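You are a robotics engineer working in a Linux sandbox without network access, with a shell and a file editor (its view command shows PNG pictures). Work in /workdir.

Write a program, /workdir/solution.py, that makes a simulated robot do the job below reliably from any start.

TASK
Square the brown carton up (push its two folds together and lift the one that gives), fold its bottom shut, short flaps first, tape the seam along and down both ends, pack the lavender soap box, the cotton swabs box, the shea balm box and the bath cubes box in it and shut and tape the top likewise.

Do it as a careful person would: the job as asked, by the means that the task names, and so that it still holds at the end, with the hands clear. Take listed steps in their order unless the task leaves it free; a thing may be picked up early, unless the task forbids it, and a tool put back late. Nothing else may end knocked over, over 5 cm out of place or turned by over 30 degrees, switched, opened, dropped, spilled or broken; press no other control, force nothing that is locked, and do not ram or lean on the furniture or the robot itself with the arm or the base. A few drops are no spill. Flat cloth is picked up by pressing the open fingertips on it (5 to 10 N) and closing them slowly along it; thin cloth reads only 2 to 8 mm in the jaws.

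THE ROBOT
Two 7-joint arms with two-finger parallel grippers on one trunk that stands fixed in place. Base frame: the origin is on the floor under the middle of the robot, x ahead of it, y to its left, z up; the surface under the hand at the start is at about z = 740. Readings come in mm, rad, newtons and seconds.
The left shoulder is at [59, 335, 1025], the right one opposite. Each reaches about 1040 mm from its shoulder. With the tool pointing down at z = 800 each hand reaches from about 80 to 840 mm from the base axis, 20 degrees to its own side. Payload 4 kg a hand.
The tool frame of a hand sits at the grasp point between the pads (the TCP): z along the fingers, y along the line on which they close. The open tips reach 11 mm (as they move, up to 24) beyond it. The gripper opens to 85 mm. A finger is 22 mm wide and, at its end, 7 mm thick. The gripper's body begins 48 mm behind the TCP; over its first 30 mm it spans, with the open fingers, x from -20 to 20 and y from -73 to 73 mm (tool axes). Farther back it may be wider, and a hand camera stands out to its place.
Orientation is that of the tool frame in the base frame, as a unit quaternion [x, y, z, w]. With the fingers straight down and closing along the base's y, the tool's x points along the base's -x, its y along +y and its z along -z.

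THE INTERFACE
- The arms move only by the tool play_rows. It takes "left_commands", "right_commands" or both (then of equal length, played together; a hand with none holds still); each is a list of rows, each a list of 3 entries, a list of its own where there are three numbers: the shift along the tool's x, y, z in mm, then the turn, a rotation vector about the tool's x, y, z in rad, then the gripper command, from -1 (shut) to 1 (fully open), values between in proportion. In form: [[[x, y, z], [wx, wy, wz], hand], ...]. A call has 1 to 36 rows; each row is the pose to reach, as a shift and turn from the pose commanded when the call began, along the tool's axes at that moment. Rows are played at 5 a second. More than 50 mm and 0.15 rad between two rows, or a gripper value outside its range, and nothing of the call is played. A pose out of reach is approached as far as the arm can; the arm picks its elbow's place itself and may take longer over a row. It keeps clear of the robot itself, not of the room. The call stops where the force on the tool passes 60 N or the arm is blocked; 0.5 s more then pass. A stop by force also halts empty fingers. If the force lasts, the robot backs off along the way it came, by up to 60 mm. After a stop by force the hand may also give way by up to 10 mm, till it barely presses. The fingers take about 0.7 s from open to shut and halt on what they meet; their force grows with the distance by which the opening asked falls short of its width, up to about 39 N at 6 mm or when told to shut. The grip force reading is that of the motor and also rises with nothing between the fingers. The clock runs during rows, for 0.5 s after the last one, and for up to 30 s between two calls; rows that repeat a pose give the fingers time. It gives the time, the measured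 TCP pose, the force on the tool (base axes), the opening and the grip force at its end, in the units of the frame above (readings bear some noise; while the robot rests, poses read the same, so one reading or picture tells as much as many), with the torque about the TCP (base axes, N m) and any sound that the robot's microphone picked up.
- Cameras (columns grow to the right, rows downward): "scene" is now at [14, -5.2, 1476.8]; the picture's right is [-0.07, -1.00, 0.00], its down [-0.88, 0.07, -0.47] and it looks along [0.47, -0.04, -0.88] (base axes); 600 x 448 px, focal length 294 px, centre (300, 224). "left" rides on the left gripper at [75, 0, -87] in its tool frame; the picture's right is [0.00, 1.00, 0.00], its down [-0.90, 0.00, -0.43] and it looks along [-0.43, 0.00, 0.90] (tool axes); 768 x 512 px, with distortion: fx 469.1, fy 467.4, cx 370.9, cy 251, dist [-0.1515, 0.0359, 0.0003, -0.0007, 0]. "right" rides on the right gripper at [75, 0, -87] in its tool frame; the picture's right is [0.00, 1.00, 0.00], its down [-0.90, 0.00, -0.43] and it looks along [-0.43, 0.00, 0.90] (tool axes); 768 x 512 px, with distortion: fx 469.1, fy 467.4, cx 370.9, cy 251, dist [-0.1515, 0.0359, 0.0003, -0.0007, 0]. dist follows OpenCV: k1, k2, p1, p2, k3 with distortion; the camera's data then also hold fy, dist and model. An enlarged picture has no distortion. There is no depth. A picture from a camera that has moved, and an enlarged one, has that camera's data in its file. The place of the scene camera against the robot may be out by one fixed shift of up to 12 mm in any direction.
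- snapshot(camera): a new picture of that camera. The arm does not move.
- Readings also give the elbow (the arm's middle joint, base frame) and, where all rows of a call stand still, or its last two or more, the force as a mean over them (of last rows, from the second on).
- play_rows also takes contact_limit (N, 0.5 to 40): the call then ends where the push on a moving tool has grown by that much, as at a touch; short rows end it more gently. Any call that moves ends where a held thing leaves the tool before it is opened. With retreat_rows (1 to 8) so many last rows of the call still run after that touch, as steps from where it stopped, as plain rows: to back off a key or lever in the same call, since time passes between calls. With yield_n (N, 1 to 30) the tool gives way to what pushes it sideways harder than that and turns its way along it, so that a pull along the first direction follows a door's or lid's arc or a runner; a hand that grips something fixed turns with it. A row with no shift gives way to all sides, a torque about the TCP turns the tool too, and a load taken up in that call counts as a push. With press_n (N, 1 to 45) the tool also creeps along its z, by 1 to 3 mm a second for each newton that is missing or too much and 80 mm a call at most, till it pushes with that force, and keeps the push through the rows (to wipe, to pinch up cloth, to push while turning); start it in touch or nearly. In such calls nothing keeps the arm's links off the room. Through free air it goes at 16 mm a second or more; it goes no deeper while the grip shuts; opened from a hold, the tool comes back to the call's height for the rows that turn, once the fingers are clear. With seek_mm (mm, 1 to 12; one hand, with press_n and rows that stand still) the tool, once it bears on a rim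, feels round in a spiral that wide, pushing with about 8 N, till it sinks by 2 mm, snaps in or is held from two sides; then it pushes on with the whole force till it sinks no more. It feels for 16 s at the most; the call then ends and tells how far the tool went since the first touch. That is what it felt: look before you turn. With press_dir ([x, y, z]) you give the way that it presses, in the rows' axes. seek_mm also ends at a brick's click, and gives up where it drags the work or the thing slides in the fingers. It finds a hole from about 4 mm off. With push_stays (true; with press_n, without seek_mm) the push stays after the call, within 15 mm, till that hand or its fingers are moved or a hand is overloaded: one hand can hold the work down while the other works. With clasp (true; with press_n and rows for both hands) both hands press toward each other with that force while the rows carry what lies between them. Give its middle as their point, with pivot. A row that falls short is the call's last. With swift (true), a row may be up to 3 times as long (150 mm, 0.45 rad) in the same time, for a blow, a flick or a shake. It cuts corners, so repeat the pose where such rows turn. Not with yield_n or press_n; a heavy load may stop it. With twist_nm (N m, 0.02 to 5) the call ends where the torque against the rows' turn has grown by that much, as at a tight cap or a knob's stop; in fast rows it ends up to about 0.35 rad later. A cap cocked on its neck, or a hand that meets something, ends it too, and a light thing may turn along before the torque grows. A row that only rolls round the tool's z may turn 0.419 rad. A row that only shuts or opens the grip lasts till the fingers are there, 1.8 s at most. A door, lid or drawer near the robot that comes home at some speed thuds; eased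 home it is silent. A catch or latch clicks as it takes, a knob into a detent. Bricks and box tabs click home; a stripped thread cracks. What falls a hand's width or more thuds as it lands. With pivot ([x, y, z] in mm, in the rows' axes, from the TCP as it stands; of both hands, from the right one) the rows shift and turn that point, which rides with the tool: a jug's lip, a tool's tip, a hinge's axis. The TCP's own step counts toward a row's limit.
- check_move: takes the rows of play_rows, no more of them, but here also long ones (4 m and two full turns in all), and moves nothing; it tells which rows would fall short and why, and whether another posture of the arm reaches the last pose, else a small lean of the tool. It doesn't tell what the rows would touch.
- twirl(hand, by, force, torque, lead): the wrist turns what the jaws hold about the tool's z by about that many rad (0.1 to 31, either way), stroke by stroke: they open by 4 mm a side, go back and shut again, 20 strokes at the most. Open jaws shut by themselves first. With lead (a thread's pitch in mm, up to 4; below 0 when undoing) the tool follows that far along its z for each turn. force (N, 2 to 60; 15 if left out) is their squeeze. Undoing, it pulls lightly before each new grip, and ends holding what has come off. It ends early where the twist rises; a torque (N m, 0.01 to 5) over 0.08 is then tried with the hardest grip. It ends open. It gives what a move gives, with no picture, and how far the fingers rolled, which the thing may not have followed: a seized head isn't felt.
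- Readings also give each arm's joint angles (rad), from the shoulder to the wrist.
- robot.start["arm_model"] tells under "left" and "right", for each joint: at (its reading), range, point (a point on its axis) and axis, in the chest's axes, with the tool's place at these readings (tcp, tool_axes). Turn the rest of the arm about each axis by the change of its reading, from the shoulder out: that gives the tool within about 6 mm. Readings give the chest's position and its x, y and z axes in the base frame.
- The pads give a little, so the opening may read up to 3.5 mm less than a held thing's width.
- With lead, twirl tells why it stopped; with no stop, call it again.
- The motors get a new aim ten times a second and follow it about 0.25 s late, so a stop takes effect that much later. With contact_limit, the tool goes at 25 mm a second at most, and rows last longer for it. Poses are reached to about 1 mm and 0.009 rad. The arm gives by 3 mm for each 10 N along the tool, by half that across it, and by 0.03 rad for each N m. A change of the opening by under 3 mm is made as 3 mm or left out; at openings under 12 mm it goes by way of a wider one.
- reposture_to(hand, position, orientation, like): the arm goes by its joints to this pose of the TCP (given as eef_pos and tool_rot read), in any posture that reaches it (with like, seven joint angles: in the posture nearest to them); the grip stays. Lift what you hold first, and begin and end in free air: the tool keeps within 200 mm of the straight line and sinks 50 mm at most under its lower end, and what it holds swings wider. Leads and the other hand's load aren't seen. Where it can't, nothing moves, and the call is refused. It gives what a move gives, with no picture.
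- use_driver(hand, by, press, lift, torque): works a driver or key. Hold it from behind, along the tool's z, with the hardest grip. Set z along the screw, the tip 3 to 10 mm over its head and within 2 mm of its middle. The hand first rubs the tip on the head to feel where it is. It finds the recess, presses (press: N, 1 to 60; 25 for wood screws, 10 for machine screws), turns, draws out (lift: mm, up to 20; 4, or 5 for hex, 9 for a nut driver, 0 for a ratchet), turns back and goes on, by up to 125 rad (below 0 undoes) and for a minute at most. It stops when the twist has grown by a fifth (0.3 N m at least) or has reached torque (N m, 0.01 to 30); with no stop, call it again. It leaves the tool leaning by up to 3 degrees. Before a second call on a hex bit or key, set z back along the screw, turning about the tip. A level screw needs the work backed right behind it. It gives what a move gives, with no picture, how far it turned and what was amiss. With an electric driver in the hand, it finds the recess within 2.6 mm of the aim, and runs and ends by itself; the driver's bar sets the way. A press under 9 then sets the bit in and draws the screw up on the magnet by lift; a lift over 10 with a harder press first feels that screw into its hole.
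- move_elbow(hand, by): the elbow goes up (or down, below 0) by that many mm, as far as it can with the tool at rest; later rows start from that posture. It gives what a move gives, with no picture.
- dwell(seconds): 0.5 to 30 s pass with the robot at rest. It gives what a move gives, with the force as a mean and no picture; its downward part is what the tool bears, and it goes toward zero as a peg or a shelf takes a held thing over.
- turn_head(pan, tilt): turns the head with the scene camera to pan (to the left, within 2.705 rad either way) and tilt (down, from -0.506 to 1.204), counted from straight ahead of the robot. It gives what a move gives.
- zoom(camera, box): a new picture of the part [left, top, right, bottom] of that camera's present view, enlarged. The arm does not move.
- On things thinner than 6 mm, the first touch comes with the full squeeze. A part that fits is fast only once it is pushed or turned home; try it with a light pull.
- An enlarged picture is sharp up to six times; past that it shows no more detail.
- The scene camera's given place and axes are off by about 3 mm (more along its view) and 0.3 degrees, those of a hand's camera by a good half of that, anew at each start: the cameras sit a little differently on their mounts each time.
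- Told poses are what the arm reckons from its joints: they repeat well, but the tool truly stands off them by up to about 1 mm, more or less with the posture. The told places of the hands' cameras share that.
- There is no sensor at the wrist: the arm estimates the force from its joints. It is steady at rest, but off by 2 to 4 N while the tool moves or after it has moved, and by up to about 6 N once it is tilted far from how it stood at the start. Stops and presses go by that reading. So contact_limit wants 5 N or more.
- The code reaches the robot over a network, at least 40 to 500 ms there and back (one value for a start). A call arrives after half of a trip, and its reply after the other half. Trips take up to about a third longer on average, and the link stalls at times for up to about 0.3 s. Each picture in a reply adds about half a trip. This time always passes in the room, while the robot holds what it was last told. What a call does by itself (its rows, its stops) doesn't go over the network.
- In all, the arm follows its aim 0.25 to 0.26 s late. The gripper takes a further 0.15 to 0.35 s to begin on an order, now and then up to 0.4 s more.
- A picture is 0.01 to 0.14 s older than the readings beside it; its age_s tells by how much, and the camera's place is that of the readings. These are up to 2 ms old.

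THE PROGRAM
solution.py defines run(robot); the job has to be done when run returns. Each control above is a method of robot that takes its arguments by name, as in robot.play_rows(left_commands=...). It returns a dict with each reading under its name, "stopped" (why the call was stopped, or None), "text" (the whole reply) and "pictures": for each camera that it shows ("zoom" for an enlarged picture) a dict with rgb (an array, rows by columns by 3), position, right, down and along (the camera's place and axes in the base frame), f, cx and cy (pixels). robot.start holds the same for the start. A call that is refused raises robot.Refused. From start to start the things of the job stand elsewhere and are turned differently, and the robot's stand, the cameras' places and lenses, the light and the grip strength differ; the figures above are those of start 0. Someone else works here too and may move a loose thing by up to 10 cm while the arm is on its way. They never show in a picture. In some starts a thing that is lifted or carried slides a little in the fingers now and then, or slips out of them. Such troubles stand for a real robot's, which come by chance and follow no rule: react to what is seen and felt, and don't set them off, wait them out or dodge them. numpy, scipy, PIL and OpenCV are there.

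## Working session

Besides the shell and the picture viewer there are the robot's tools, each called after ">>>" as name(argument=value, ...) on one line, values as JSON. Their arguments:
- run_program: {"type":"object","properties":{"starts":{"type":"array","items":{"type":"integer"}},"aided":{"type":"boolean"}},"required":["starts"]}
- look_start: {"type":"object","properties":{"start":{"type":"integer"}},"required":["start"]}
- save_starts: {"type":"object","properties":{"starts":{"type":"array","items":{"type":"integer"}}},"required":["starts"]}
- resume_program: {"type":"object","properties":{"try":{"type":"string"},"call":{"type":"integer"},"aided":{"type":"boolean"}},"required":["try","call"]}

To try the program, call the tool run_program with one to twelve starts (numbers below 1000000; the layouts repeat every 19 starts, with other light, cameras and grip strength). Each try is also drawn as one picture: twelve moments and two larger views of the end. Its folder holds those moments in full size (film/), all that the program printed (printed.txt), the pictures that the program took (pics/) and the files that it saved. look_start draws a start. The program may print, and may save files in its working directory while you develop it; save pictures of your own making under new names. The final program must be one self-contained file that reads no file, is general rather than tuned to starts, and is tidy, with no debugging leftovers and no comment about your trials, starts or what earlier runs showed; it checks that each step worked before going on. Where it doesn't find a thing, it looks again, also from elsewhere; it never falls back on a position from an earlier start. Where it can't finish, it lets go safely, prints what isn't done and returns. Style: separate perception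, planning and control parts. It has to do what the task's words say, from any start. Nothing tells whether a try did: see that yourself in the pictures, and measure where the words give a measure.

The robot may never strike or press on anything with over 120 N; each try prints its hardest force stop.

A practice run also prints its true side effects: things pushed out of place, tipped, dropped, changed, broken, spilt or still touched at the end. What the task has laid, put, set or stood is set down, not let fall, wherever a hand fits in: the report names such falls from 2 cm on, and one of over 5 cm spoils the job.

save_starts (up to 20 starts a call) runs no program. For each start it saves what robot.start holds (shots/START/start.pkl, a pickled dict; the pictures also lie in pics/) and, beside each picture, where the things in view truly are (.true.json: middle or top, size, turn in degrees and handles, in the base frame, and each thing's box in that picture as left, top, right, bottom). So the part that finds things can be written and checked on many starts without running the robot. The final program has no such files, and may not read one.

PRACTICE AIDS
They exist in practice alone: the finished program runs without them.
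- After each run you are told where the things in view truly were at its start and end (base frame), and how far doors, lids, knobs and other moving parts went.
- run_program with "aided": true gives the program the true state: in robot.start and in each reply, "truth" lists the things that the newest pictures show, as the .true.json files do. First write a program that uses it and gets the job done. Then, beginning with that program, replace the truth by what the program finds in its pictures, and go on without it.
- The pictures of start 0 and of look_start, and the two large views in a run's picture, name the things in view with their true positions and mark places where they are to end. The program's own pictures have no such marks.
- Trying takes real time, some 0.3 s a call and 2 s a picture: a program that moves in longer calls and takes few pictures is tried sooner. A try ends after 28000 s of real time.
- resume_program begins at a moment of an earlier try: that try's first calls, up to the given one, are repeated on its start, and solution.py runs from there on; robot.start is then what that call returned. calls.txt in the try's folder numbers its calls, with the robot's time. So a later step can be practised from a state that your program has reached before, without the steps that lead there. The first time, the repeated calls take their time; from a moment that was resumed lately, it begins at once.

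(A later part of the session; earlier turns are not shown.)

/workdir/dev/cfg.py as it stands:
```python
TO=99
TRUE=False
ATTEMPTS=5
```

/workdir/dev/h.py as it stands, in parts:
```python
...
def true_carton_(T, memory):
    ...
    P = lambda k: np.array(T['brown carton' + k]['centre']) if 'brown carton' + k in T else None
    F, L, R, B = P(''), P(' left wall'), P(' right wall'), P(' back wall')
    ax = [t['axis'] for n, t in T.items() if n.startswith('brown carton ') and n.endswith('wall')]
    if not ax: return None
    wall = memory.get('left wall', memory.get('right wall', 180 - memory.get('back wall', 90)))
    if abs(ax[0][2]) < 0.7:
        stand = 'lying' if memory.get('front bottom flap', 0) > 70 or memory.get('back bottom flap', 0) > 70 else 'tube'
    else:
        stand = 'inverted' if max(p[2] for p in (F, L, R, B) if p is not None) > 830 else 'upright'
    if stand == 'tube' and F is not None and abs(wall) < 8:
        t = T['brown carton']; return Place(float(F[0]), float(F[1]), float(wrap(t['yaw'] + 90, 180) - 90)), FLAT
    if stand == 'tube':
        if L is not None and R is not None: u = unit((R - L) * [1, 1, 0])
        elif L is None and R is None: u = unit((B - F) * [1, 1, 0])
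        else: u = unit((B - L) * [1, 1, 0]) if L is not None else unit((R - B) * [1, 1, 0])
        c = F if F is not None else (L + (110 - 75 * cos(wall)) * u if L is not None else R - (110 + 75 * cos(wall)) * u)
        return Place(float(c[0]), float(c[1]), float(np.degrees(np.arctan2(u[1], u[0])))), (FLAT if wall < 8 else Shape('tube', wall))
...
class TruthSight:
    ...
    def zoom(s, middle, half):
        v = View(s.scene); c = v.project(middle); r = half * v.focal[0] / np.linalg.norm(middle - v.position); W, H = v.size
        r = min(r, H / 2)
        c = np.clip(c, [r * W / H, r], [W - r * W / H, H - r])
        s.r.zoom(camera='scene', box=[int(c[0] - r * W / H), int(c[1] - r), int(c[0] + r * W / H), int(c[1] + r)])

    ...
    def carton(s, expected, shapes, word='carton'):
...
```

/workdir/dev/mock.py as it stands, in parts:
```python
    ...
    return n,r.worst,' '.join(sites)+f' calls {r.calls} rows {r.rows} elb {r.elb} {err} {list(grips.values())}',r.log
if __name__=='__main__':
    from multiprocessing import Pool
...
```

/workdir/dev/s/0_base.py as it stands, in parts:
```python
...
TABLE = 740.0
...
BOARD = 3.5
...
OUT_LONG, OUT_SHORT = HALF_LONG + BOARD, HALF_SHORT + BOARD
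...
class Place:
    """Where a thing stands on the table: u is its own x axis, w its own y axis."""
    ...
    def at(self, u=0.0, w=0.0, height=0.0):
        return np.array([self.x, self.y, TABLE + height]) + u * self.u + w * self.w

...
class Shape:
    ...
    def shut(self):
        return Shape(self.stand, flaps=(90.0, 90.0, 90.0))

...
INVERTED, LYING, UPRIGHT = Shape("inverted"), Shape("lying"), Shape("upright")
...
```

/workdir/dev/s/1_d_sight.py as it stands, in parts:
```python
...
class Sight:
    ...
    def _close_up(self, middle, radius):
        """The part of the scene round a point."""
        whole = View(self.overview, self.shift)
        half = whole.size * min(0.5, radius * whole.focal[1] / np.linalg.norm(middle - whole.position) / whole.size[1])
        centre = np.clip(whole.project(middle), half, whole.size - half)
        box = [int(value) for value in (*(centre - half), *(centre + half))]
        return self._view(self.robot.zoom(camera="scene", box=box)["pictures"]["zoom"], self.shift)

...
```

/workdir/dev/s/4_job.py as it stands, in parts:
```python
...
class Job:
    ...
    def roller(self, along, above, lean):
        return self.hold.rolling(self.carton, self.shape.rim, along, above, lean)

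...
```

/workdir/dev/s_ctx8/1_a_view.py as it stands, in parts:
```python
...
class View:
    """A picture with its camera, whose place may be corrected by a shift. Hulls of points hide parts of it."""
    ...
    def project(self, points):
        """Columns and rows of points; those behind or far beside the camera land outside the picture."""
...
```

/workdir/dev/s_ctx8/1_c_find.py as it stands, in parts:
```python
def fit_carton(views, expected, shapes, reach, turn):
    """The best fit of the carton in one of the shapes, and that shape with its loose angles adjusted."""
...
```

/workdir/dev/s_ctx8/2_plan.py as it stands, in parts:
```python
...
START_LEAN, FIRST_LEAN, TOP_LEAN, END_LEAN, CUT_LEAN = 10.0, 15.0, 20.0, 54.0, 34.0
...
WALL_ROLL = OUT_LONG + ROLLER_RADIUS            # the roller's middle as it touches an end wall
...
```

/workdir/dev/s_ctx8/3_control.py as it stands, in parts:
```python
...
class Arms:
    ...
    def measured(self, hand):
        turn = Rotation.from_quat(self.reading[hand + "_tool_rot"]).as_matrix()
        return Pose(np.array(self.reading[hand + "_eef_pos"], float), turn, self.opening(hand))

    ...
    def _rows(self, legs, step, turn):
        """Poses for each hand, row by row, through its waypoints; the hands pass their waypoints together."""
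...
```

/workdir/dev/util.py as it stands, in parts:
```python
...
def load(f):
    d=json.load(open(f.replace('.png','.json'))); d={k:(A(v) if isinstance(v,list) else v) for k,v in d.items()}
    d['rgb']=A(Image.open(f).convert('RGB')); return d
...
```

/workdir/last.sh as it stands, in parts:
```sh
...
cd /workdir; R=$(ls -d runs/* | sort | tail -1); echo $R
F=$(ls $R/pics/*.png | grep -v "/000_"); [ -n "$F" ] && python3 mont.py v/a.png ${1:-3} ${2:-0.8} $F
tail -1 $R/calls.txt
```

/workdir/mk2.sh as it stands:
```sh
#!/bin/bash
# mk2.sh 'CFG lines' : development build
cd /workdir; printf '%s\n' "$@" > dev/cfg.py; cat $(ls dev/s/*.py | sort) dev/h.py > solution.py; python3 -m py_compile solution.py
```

View /workdir/runs/063_start300/film.png

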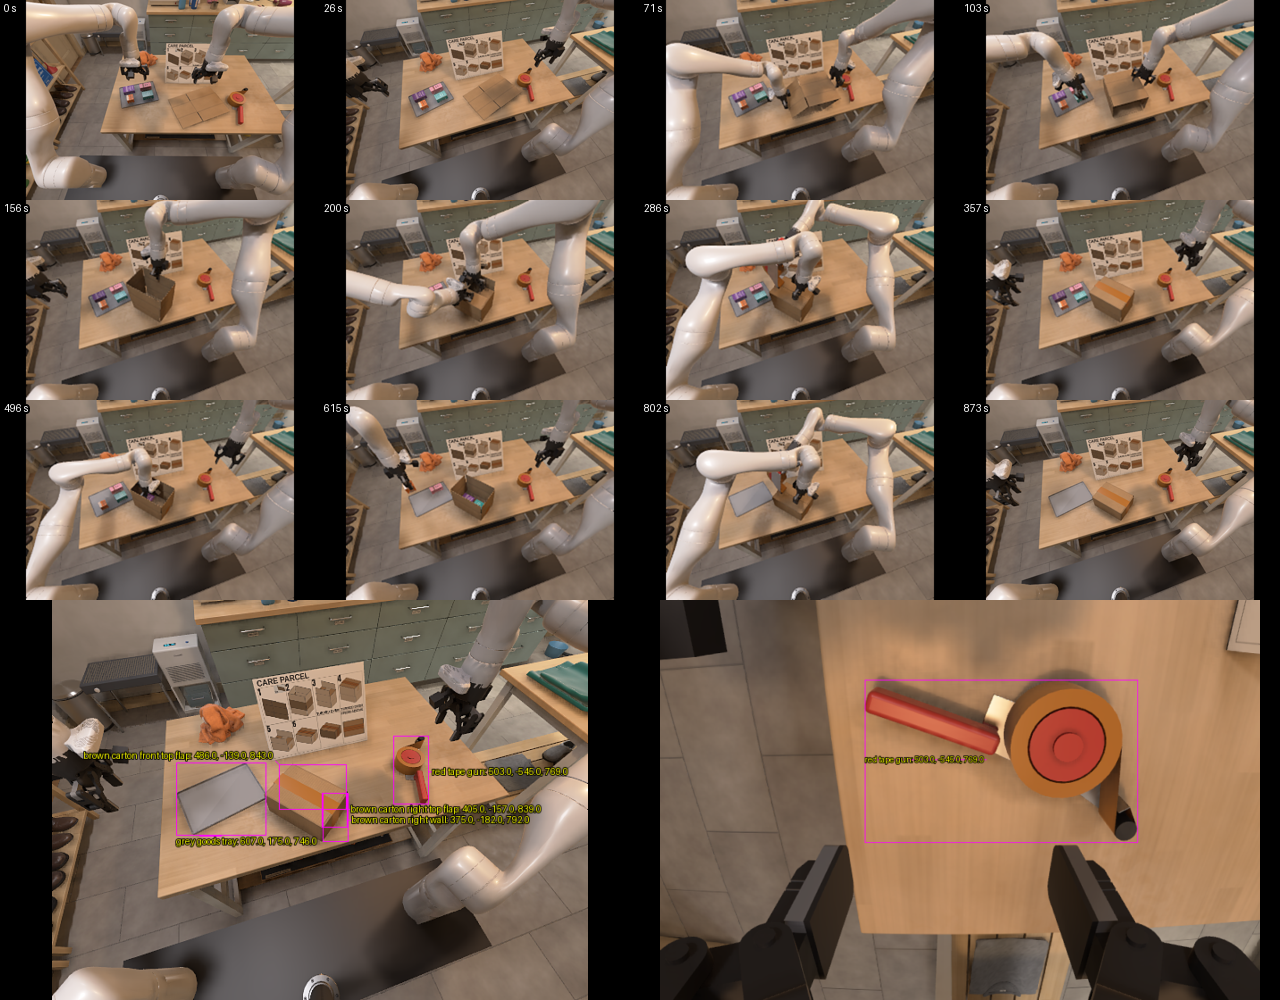

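```bash
cd /workdir; cat > dev/verify.py <<'E'
"""python3 dev/verify.py '063_*' out : rectified tape views (bottom, top) and the packed carton, per run"""
import sys, glob, json, os
from multiprocessing import Pool
exec(''.join(open(f).read() for f in sorted(glob.glob('/workdir/dev/s/*.py'))))
def pic(f):
    p = json.load(open(f[:-3] + 'json')); p['rgb'] = cv2.imread(f)[..., ::-1].copy(); return p
def rect(v, o, a, b, ra, rb, k=1.2):
    A, B = np.meshgrid(np.arange(*ra, 1 / k), np.arange(*rb, 1 / k))
    return cv2.remap(v.rgb, np.float32(v.project(o + A[..., None] * a + B[..., None] * b)), None, cv2.INTER_LINEAR)
def one(r):
    F = sorted(glob.glob(r + '/pics/*.png')); N = [(int(os.path.basename(f)[:3]), os.path.basename(f)[4:-4]) for f in F]
    pairs = [i for i in range(len(F) - 1) if N[i][1] == 'left' and N[i + 1] == (N[i][0] + 1, 'right') and N[i][0] > 80]
    out = []
    for i in pairs:
        V = [View(pic(F[i + j])) for j in (0, 1)]
        mid = (V[0].position + V[1].position) / 2; d = V[1].position - V[0].position
        rim = mid[2] - 170 - TABLE; shape = (INVERTED if rim > 140 else UPRIGHT).shut()
        guess = Place(mid[0], mid[1], np.degrees(np.arctan2(d[1], d[0])))
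        parts, tails = [], []
        for v, end in zip(V, (-1, 1)):
            c = fit_carton([v], guess, [shape], 50, 14)[0].place
            corner = c.at(end * OUT_LONG, 0, shape.rim + BOARD)
            if end < 0: parts += [rect(v, corner, Z, -c.w, (-100, 0), (-42, 42)), rect(v, corner, c.u, -c.w, (0, OUT_LONG), (-42, 42))]
            else: parts += [rect(v, corner, c.u, -c.w, (-OUT_LONG, 0), (-42, 42)), rect(v, corner, -Z, -c.w, (0, 100), (-42, 42))]
        for p in parts:
            p *= 170 / np.percentile(p.max(-1), 70); p[:, 0] = 0
        im = np.hstack(parts).clip(0, 255).astype(np.uint8)
        for x in list(range(0, 101, 20)) + list(np.arange(0, 101, 20) + 100 + 2 * OUT_LONG): im[:6, min(int(x * 1.2), im.shape[1] - 1)] = 255
        out.append((shape.stand, N[i][0], im))
    first_top = [p for p in pairs if pic(F[p])['position'][2] < TABLE + 310]
    lefts = [i for i in range(first_top[0] if first_top else len(F)) if N[i][1] == 'left']
    inside = cv2.resize(pic(F[lefts[-1]])['rgb'], None, fx=101 / 512, fy=101 / 512, interpolation=cv2.INTER_AREA)
    return r[-3:], out, inside
if __name__ == '__main__':
    R = Pool(2).map(one, sorted(glob.glob('/workdir/runs/' + sys.argv[1])))
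    rows = []
    for name, out, inside in R:
        print(name, [(s, n) for s, n, _ in out])
        last = {s: im for s, _, im in out}; blank = np.zeros((101, 514, 3), np.uint8)
        row = np.hstack([last.get('inverted', blank)[:101], np.zeros((101, 8, 3), np.uint8), inside[:101], np.zeros((101, 8, 3), np.uint8), last.get('upright', blank)[:101]])
        row = np.ascontiguousarray(row); cv2.putText(row, name, (2, 96), 0, 0.5, (255, 255, 0), 1); rows += [row, 0 * row[:4]]
    W = max(r.shape[1] for r in rows)
    cv2.imwrite(sys.argv[2], np.vstack([np.pad(r, ((0, 0), (0, W - r.shape[1]), (0, 0))) for r in rows])[..., ::-1])
E
export OMP_NUM_THREADS=1 OPENBLAS_NUM_THREADS=1; time python3 dev/verify.py '063_*' /tmp/v063.png
```

```text
300 [('inverted', 167), ('upright', 408)]
301 [('inverted', 169), ('upright', 410)]
302 [('inverted', 167), ('upright', 387)]
303 [('inverted', 171), ('upright', 410)]
304 [('inverted', 172), ('upright', 392)]
305 [('inverted', 172), ('upright', 413)]
306 [('inverted', 172), ('upright', 395)]
307 [('inverted', 167), ('upright', 390)]
308 [('inverted', 178), ('upright', 405)]
309 [('inverted', 165), ('upright', 389)]
310 [('inverted', 173), ('upright', 399)]
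311 [('inverted', 174), ('upright', 403)]
real	0m9.071s
user	0m16.593s
sys	0m0.500s
```

View /tmp/v063.png

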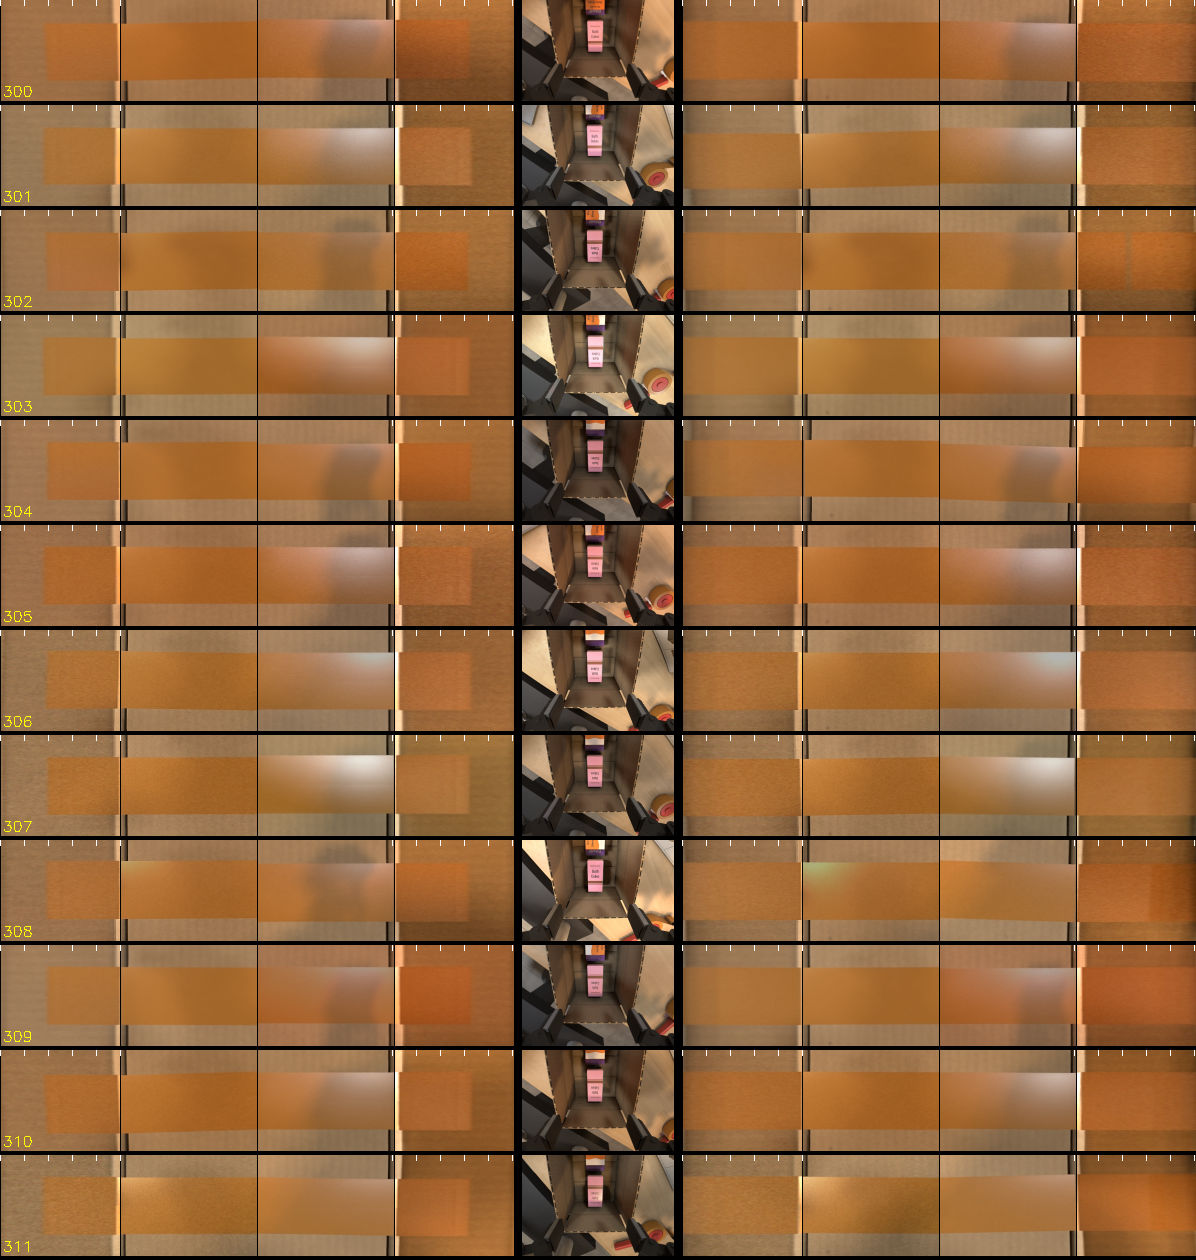

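```bash
cd /workdir; for r in runs/06[012]_start*; do [ -f $r/log.txt ] && echo -n "$(basename $r): " && grep -E "finish_strip|press_roller|start_strip" $r/log.txt | grep -o "heard: [a-z, ]*" | sed 's/heard: //; s/rip/r/g; s/snap/S/g; s/[, ]//g' | tr '\n' ' ' && echo; done | head -40
```

```text
060_start117: r Srrrr rrrrr r rSrr S 
061_start117: r Srrr rrrrr r rSrr S 
062_start190: rrr rrrrr r r S rr rrrrr r rSrr S r Srrr rrrrr r rSrr S 
062_start191: rrr rrrrr r r S r Srr r rrrrr r rSrr S 
062_start194: rrrr rrrrr r r S r Srrr rrrrr r rSrr S 
062_start195: rrr rrrrr r r S r Srr r rrrrr r rSrr S 
062_start197: rrr rrrrr r r S r Srrr rrrrr r rSrr S 
062_start198: rrr rrrrr r r S r Srrr rrrrr r rSrr S 
062_start199: rrr rrrrr r r S r Srrr rrrrr r rSrr S 
062_start202: rrr rrrrr r r S r Srrr rrrrr r rSrr S 
062_start203: rrrr rrrrr r r S r Srrr rrrrr r rSrr S 
062_start204: rrrr rrrrr r r S r Srrrr rrrrr r rSrr S 
062_start205: rrr rrrrr r r S r Srrr rrrrr r rSrr S 
062_start207: rrrr rrrrr r r S r Srrr rrrrr r rSrr S 
```

```bash
cd /workdir; ls runs/*/pics/*zoom.png | head -5; ls runs | head -20 | tr '\n' ' '
```

```text
runs/040_start0/pics/135_zoom.png
runs/057_start12/pics/008_zoom.png
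runs/057_start12/pics/011_zoom.png
runs/057_start12/pics/018_zoom.png
runs/057_start12/pics/024_zoom.png
002_start0 003_start0 004_start0 005_start0 006_start0 007_start0 008_start0 009_start0 010_start0 011_start0 012_start0 013_start0 014_start0 015_start0 016_start0 017_start0 018_start0 019_start0 020_start0 021_start0 
```

```bash
cd /workdir; cat > dev/pa2.py <<'E'
import random
VAR = int(abs(robot.start['left_eef_pos'][2] * 10)) % 3
BOT = [(46, 62, 50), (38, 52, 46), (70, 84, 56)][VAR]
print('bottom depths', BOT)
def set_depths(s, e, c):
    global START_DEPTH, END_DEPTH, CUT_DEPTH, APPROACH
    START_DEPTH, END_DEPTH, CUT_DEPTH = s, e, c
    APPROACH = APPROACH[:-1] + ((-WALL_ROLL - 13, -s, START_LEAN),)
_move = arms.move
def stepwise(left=None, right=None, **k):
    f = sys._getframe(1)
    fine = f.f_code.co_name in ('start_strip', 'finish_strip') and isinstance(right, list) and len(right) in (3, 4) and k.get('step') in (5, 6)
    if not fine: return _move(left=left, right=right, **k)
    rows, out, n = [r['right'] for r in arms._rows({'right': right}, k['step'], 0.13)], [], len(arms.sounds)
    for p in rows:
        _move(right=p, rest=1)
        d = job.carton.at(0, 0, job.shape.rim + BOARD)[2] - job.hold.roller(arms.measured('right'))[2]
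        if len(arms.sounds) > n: out.append(f'{d:.0f}:' + ''.join(s[7:] for s in arms.sounds[n:])); n = len(arms.sounds)
    print(job.shape.stand, f.f_code.co_name, ' '.join(out))
arms.move = stepwise
_tape = job.tape
def tape():
    set_depths(*(BOT if job.shape.stand == 'inverted' else (60, 74, 56)))
    if job.shape.stand == 'inverted':
        job.sight._close_up(job.sight.table.places['leaflet'].at(0, 70, 130), 190)
    _tape()
job.tape = tape
job.sight.__class__.untaped = (lambda f: lambda s, *a: (print('untaped', f(s, *a)), [])[1])(job.sight.__class__.untaped)
E
./mk2.sh TO=17 TRUE=False ATTEMPTS=3 'PATCH="pa2.py"'; python3 - <<'E'
import pickle,glob
for r in sorted(glob.glob('/workdir/runs/062_start*/s1.pkl')):
    s=pickle.load(open(r,'rb'))['start']; print(r[-15:-7], int(abs(s['left_eef_pos'][2]*10))%3, end='; ')
E
```

```text
start190 1; start191 2; start194 0; start195 0; start197 0; start198 0; start199 0; start202 2; start203 1; start204 2; start205 1; start207 0; 
```

>>> run_program(starts=[197,203,202], aided=true)

```text
start 197: the program ran to its end; ended at 28 s after 8 calls; force stops 0; side effects: none; picture: runs/064_start197/film.png
truly, at the start (base frame, mm): lavender soap box middle [486.0, 177.0, 761.0], turned 64.0 degrees; brown carton inside top [328.0, -101.0, 818.0], turned -67.0 degrees; cotton swabs box middle [410.0, 315.0, 764.0], turned 64.0 degrees; shea balm box middle [526.0, 257.0, 764.0], turned 64.0 degrees; bath cubes box middle [370.0, 234.0, 762.0], turned 64.0 degrees; brown carton back top flap middle [509.0, -186.0, 751.0], turned to 0.0 degrees (shut 90.0, open 0.0); grey goods tray middle [448.0, 246.0, 746.0], turned 64.0 degrees; brown carton front top flap middle [450.0, -48.0, 742.0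], turned to 0.0 degrees (shut 90.0, open 0.0); brown carton left top flap middle [433.0, -17.0, 748.0], turned to 0.0 degrees (shut 90.0, open 0.0); brown carton back wall middle [428.0, -221.0, 751.0], turned to 178.0 degrees (shut 90.0, open 0.0); brown carton left wall middle [355.0, -51.0, 748.0], turned to 2.0 degrees (shut 90.0, open 0.0); carton leaflet middle [684.0, -152.0, 873.0], turned -84.0 degrees; brown carton back bottom flap middle [346.0, -256.0, 751.0], turned to 0.0 degrees (shut 90.0, open 0.0); brown carton front bottom flap middle [287.0, -118.0, 742.0], turned to 0.0 degrees (shut 90.0, open 0.0); brown carton left bottom flap middle [277.0, -84.0, 748.0], turned to 0.0 degrees (shut 90.0, open 0.0)
truly, at the end (base frame, mm): brown carton middle [369.0, -83.0, 742.0], turned -67.0 degrees; lavender soap box middle [486.0, 177.0, 761.0], turned 64.0 degrees; brown carton inside top [328.0, -101.0, 818.0], turned -67.0 degrees; cotton swabs box middle [410.0, 315.0, 764.0], turned 64.0 degrees; shea balm box middle [526.0, 257.0, 764.0], turned 64.0 degrees; bath cubes box middle [370.0, 234.0, 762.0], turned 64.0 degrees; red tape gun middle [418.0, -502.0, 769.0], turned -15.0 degrees; grey goods tray middle [448.0, 246.0, 746.0], turned 64.0 degrees; brown carton right bottom flap middle [364.0, -287.0, 744.0], turned to -0.0 degrees (shut 90.0, open 0.0); brown carton right wall middle [442.0, -253.0, 744.0], turned to 2.0 degrees (shut 90.0, open 0.0); brown carton back bottom flap middle [346.0, -256.0, 751.0], turned to 0.0 degrees (shut 90.0, open 0.0); brown carton back wall middle [428.0, -221.0, 751.0], turned to 178.0 degrees (shut 90.0, open 0.0); brown carton right top flap middle [520.0, -219.0, 744.0], turned to -0.0 degrees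 (shut 90.0, open 0.0); brown carton back top flap middle [509.0, -186.0, 751.0], turned to 0.0 degrees (shut 90.0, open 0.0)
truly, parts that move: brown carton back top flap turns from 90 (shut) to 0 (open) degrees: 0 at the start, 0 to 0 on the way, 0 at the end; brown carton front top flap turns from 90 (shut) to 0 (open) degrees: 0 at the start, 0 to 0 on the way, 0 at the end; brown carton left top flap turns from 90 (shut) to 0 (open) degrees: 0 at the start, 0 to 0 on the way, 0 at the end; brown carton back wall turns from 90 (shut) to 0 (open) degrees: 178 at the start, 178 to 178 on the way, 178 at the end; brown carton left wall turns from 90 (shut) to 0 (open) degrees: 2 at the start, 2 to 2 on the way, 2 at the end; brown carton back bottom flap turns from 90 (shut) to 0 (open) degrees: 0 at the start, 0 to 0 on the way, 0 at the end; brown carton front bottom flap turns from 90 (shut) to 0 (open) degrees: 0 at the start, 0 to 0 on the way, 0 at the end; brown carton left bottom flap turns from 90 (shut) to 0 (open) degrees: 0 at the start, 0 to 0 on the way, 0 at the end
bottom depths (46, 62, 50)
FAILED PicklingError Can't pickle <function tape at 0x7fa53fed0860>: import of module '<run_path>' failed ['run:2578']
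24s real

start 203: the program ran to its end; ended at 27 s after 7 calls; force stops 0; side effects: none; picture: runs/064_start203/film.png
truly, at the start (base frame, mm): brown carton middle [441.0, -168.0, 742.0], turned -72.0 degrees; lavender soap box middle [566.0, 48.0, 761.0], turned 68.0 degrees; brown carton inside top [399.0, -182.0, 818.0], turned -72.0 degrees; cotton swabs box middle [478.0, 179.0, 764.0], turned 68.0 degrees; shea balm box middle [599.0, 132.0, 764.0], turned 68.0 degrees; bath cubes box middle [445.0, 96.0, 762.0], turned 68.0 degrees; brown carton back wall middle [487.0, -311.0, 751.0], turned to 178.0 degrees (shut 90.0, open 0.0); brown carton back bottom flap middle [403.0, -338.0, 751.0], turned to 0.0 degrees (shut 90.0, open 0.0); brown carton back top flap middle [572.0, -283.0, 751.0], turned to 0.0 degrees (shut 90.0, open 0.0); grey goods tray middle [522.0, 114.0, 746.0], turned 68.0 degrees; brown carton front bottom flap middle [357.0, -195.0, 742.0], turned to 0.0 degrees (shut 90.0, open 0.0); brown carton left wall middle [430.0, -135.0, 748.0], turned to 2.0 degrees (shut 90.0, open 0.0); brown carton front top flap middle [526.0, -141.0, 742.0], turned to 0.0 degrees (shut 90.0, open 0.0); brown carton left bottom flap middle [349.0, -161.0, 748.0], turned to 0.0 degrees (shut 90.0, open 0.0); brown carton left top flap middle [511.0, -108.0, 748.0], turned to 0.0 degrees (shut 90.0, open 0.0); red tape gun middle [473.0, -555.0, 769.0], turned -1.0 degrees
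truly, at the end (base frame, mm): brown carton middle [441.0, -168.0, 742.0], turned -72.0 degrees; lavender soap box middle [566.0, 48.0, 761.0], turned 68.0 degrees; brown carton inside top [399.0, -182.0, 818.0], turned -72.0 degrees; cotton swabs box middle [478.0, 179.0, 764.0], turned 68.0 degrees; shea balm box middle [599.0, 132.0, 764.0], turned 68.0 degrees; bath cubes box middle [445.0, 96.0, 762.0], turned 68.0 degrees; red tape gun middle [473.0, -555.0, 769.0], turned -1.0 degrees; brown carton right bottom flap middle [417.0, -370.0, 744.0], turned to -0.0 degrees (shut 90.0, open 0.0); brown carton back bottom flap middle [403.0, -338.0, 751.0], turned to 0.0 degrees (shut 90.0, open 0.0); brown carton right wall middle [498.0, -344.0, 744.0], turned to 2.0 degrees (shut 90.0, open 0.0); brown carton back wall middle [487.0, -311.0, 751.0], turned to 178.0 degrees (shut 90.0, open 0.0); grey goods tray middle [522.0, 114.0, 746.0], turned 68.0 degrees; brown carton back top flap middle [572.0, -283.0, 751.0], turned to 0.0 degrees (shut 90.0, open 0.0); brown carton front bottom flap middle [357.0, -195.0, 742.0], turned to 0.0 degrees (shut 90.0, open 0.0)
truly, parts that move: brown carton back wall turns from 90 (shut) to 0 (open) degrees: 178 at the start, 178 to 178 on the way, 178 at the end; brown carton back bottom flap turns from 90 (shut) to 0 (open) degrees: 0 at the start, 0 to 0 on the way, 0 at the end; brown carton back top flap turns from 90 (shut) to 0 (open) degrees: 0 at the start, 0 to 0 on the way, 0 at the end; brown carton front bottom flap turns from 90 (shut) to 0 (open) degrees: 0 at the start, 0 to 0 on the way, 0 at the end; brown carton left wall turns from 90 (shut) to 0 (open) degrees: 2 at the start, 2 to 2 on the way,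 2 at the end; brown carton front top flap turns from 90 (shut) to 0 (open) degrees: 0 at the start, 0 to 0 on the way, 0 at the end; brown carton left bottom flap turns from 90 (shut) to 0 (open) degrees: 0 at the start, 0 to 0 on the way, 0 at the end; brown carton left top flap turns from 90 (shut) to 0 (open) degrees: 0 at the start, 0 to 0 on the way, 0 at the end
bottom depths (38, 52, 46)
6    > carton (428 -166 -72.0) tube 2 [0, 0, 0] err [ -6.5 -12.1   0. ] [e0.30 c0.81 n136 s35 [ 427.5 -165.5  -72. ] 0.3s]
FAILED PicklingError Can't pickle <function tape at 0x7f65fd928860>: import of module '<run_path>' failed ['run:2578']
22s real

start 202: the program ran to its end; ended at 26 s after 7 calls; force stops 0; side effects: none; picture: runs/064_start202/film.png
truly, at the start (base frame, mm): brown carton middle [436.0, -191.0, 742.0], turned -91.0 degrees; lavender soap box middle [497.0, 135.0, 761.0], turned 134.0 degrees; brown carton inside top [391.0, -190.0, 818.0], turned -91.0 degrees; cotton swabs box middle [341.0, 109.0, 764.0], turned 134.0 degrees; shea balm box middle [435.0, 199.0, 764.0], turned 134.0 degrees; bath cubes box middle [403.0, 45.0, 762.0], turned 134.0 degrees; grey goods tray middle [419.0, 122.0, 746.0], turned 134.0 degrees; brown carton back wall middle [432.0, -341.0, 751.0], turned to 178.0 degrees (shut 90.0, open 0.0); brown carton back top flap middle [521.0, -343.0, 751.0], turned to 0.0 degrees (shut 90.0, open 0.0); carton leaflet middle [693.0, -295.0, 873.0], turned -81.0 degrees; brown carton back bottom flap middle [343.0, -339.0, 751.0], turned to 0.0 degrees (shut 90.0, open 0.0); brown carton front top flap middle [525.0, -193.0, 742.0], turned to 0.0 degrees (shut 90.0, open 0.0); brown carton left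 wall middle [437.0, -156.0, 748.0], turned to 2.0 degrees (shut 90.0, open 0.0); brown carton left top flap middle [521.0, -158.0, 748.0], turned to 0.0 degrees (shut 90.0, open 0.0); brown carton front bottom flap middle [347.0, -189.0, 742.0], turned to 0.0 degrees (shut 90.0, open 0.0); brown carton left bottom flap middle [352.0, -154.0, 748.0], turned to 0.0 degrees (shut 90.0, open 0.0)
truly, at the end (base frame, mm): brown carton middle [436.0, -191.0, 742.0], turned -91.0 degrees; lavender soap box middle [497.0, 135.0, 761.0], turned 134.0 degrees; brown carton inside top [391.0, -190.0, 818.0], turned -91.0 degrees; cotton swabs box middle [341.0, 109.0, 764.0], turned 134.0 degrees; shea balm box middle [435.0, 199.0, 764.0], turned 134.0 degrees; bath cubes box middle [403.0, 45.0, 762.0], turned 134.0 degrees; red tape gun middle [381.0, -550.0, 769.0], turned -3.0 degrees; brown carton right wall middle [431.0, -377.0, 744.0], turned to 2.0 degrees (shut 90.0, open 0.0); brown carton right top flap middle [516.0, -378.0, 744.0], turned to -0.0 degrees (shut 90.0, open 0.0); brown carton back wall middle [432.0, -341.0, 751.0], turned to 178.0 degrees (shut 90.0, open 0.0); brown carton right bottom flap middle [347.0, -374.0, 744.0], turned to -0.0 degrees (shut 90.0, open 0.0); brown carton back top flap middle [521.0, -343.0, 751.0], turned to 0.0 degrees (shut 90.0, open 0.0); brown carton back bottom flap middle [343.0, -339.0, 751.0], turned to 0.0 degrees (shut 90.0, open 0.0); grey goods tray middle [419.0, 122.0, 746.0], turned 134.0 degrees; carton leaflet middle [693.0, -295.0, 873.0], turned -81.0 degrees; brown carton front top flap middle [525.0, -193.0, 742.0], turned to 0.0 degrees (shut 90.0, open 0.0)
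truly, parts that move: brown carton back wall turns from 90 (shut) to 0 (open) degrees: 178 at the start, 178 to 178 on the way, 178 at the end; brown carton back top flap turns from 90 (shut) to 0 (open) degrees: 0 at the start, 0 to 0 on the way, 0 at the end; brown carton back bottom flap turns from 90 (shut) to 0 (open) degrees: 0 at the start, 0 to 0 on the way, 0 at the end; brown carton front top flap turns from 90 (shut) to 0 (open) degrees: 0 at the start, 0 to 0 on the way, 0 at the end; brown carton left wall turns from 90 (shut) to 0 (open) degrees: 2 at the start, 2 to 2 on the way, 2 at the end; brown carton left top flap turns from 90 (shut) to 0 (open) degrees: 0 at the start, 0 to 0 on the way, 0 at the end; brown carton front bottom flap turns from 90 (shut) to 0 (open) degrees: 0 at the start, 0 to 0 on the way, 0 at the end; brown carton left bottom flap turns from 90 (shut) to 0 (open) degrees: 0 at the start, 0 to 0 on the way, 0 at the end
bottom depths (70, 84, 56)
6    > carton (429 -183 -91.6) tube 2 [0, 0, 0] err [-8.1 -6.9 -0.6] [e0.36 c0.65 n136 s32 [ 429.2 -182.8  -91.6] 0.2s]
FAILED PicklingError Can't pickle <function tape at 0x7fde38ba4860>: import of module '<run_path>' failed ['run:2578']
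21s real
```

```bash
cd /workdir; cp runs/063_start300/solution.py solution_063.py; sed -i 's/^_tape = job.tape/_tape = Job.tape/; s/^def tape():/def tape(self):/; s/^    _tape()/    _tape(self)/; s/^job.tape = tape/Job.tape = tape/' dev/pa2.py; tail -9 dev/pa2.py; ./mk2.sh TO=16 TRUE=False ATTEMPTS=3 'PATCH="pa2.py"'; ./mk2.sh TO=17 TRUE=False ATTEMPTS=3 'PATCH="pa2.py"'
```

```text
arms.move = stepwise
_tape = Job.tape
def tape(self):
    set_depths(*(BOT if job.shape.stand == 'inverted' else (60, 74, 56)))
    if job.shape.stand == 'inverted':
        job.sight._close_up(job.sight.table.places['leaflet'].at(0, 70, 130), 190)
    _tape(self)
Job.tape = tape
job.sight.__class__.untaped = (lambda f: lambda s, *a: (print('untaped', f(s, *a)), [])[1])(job.sight.__class__.untaped)
```

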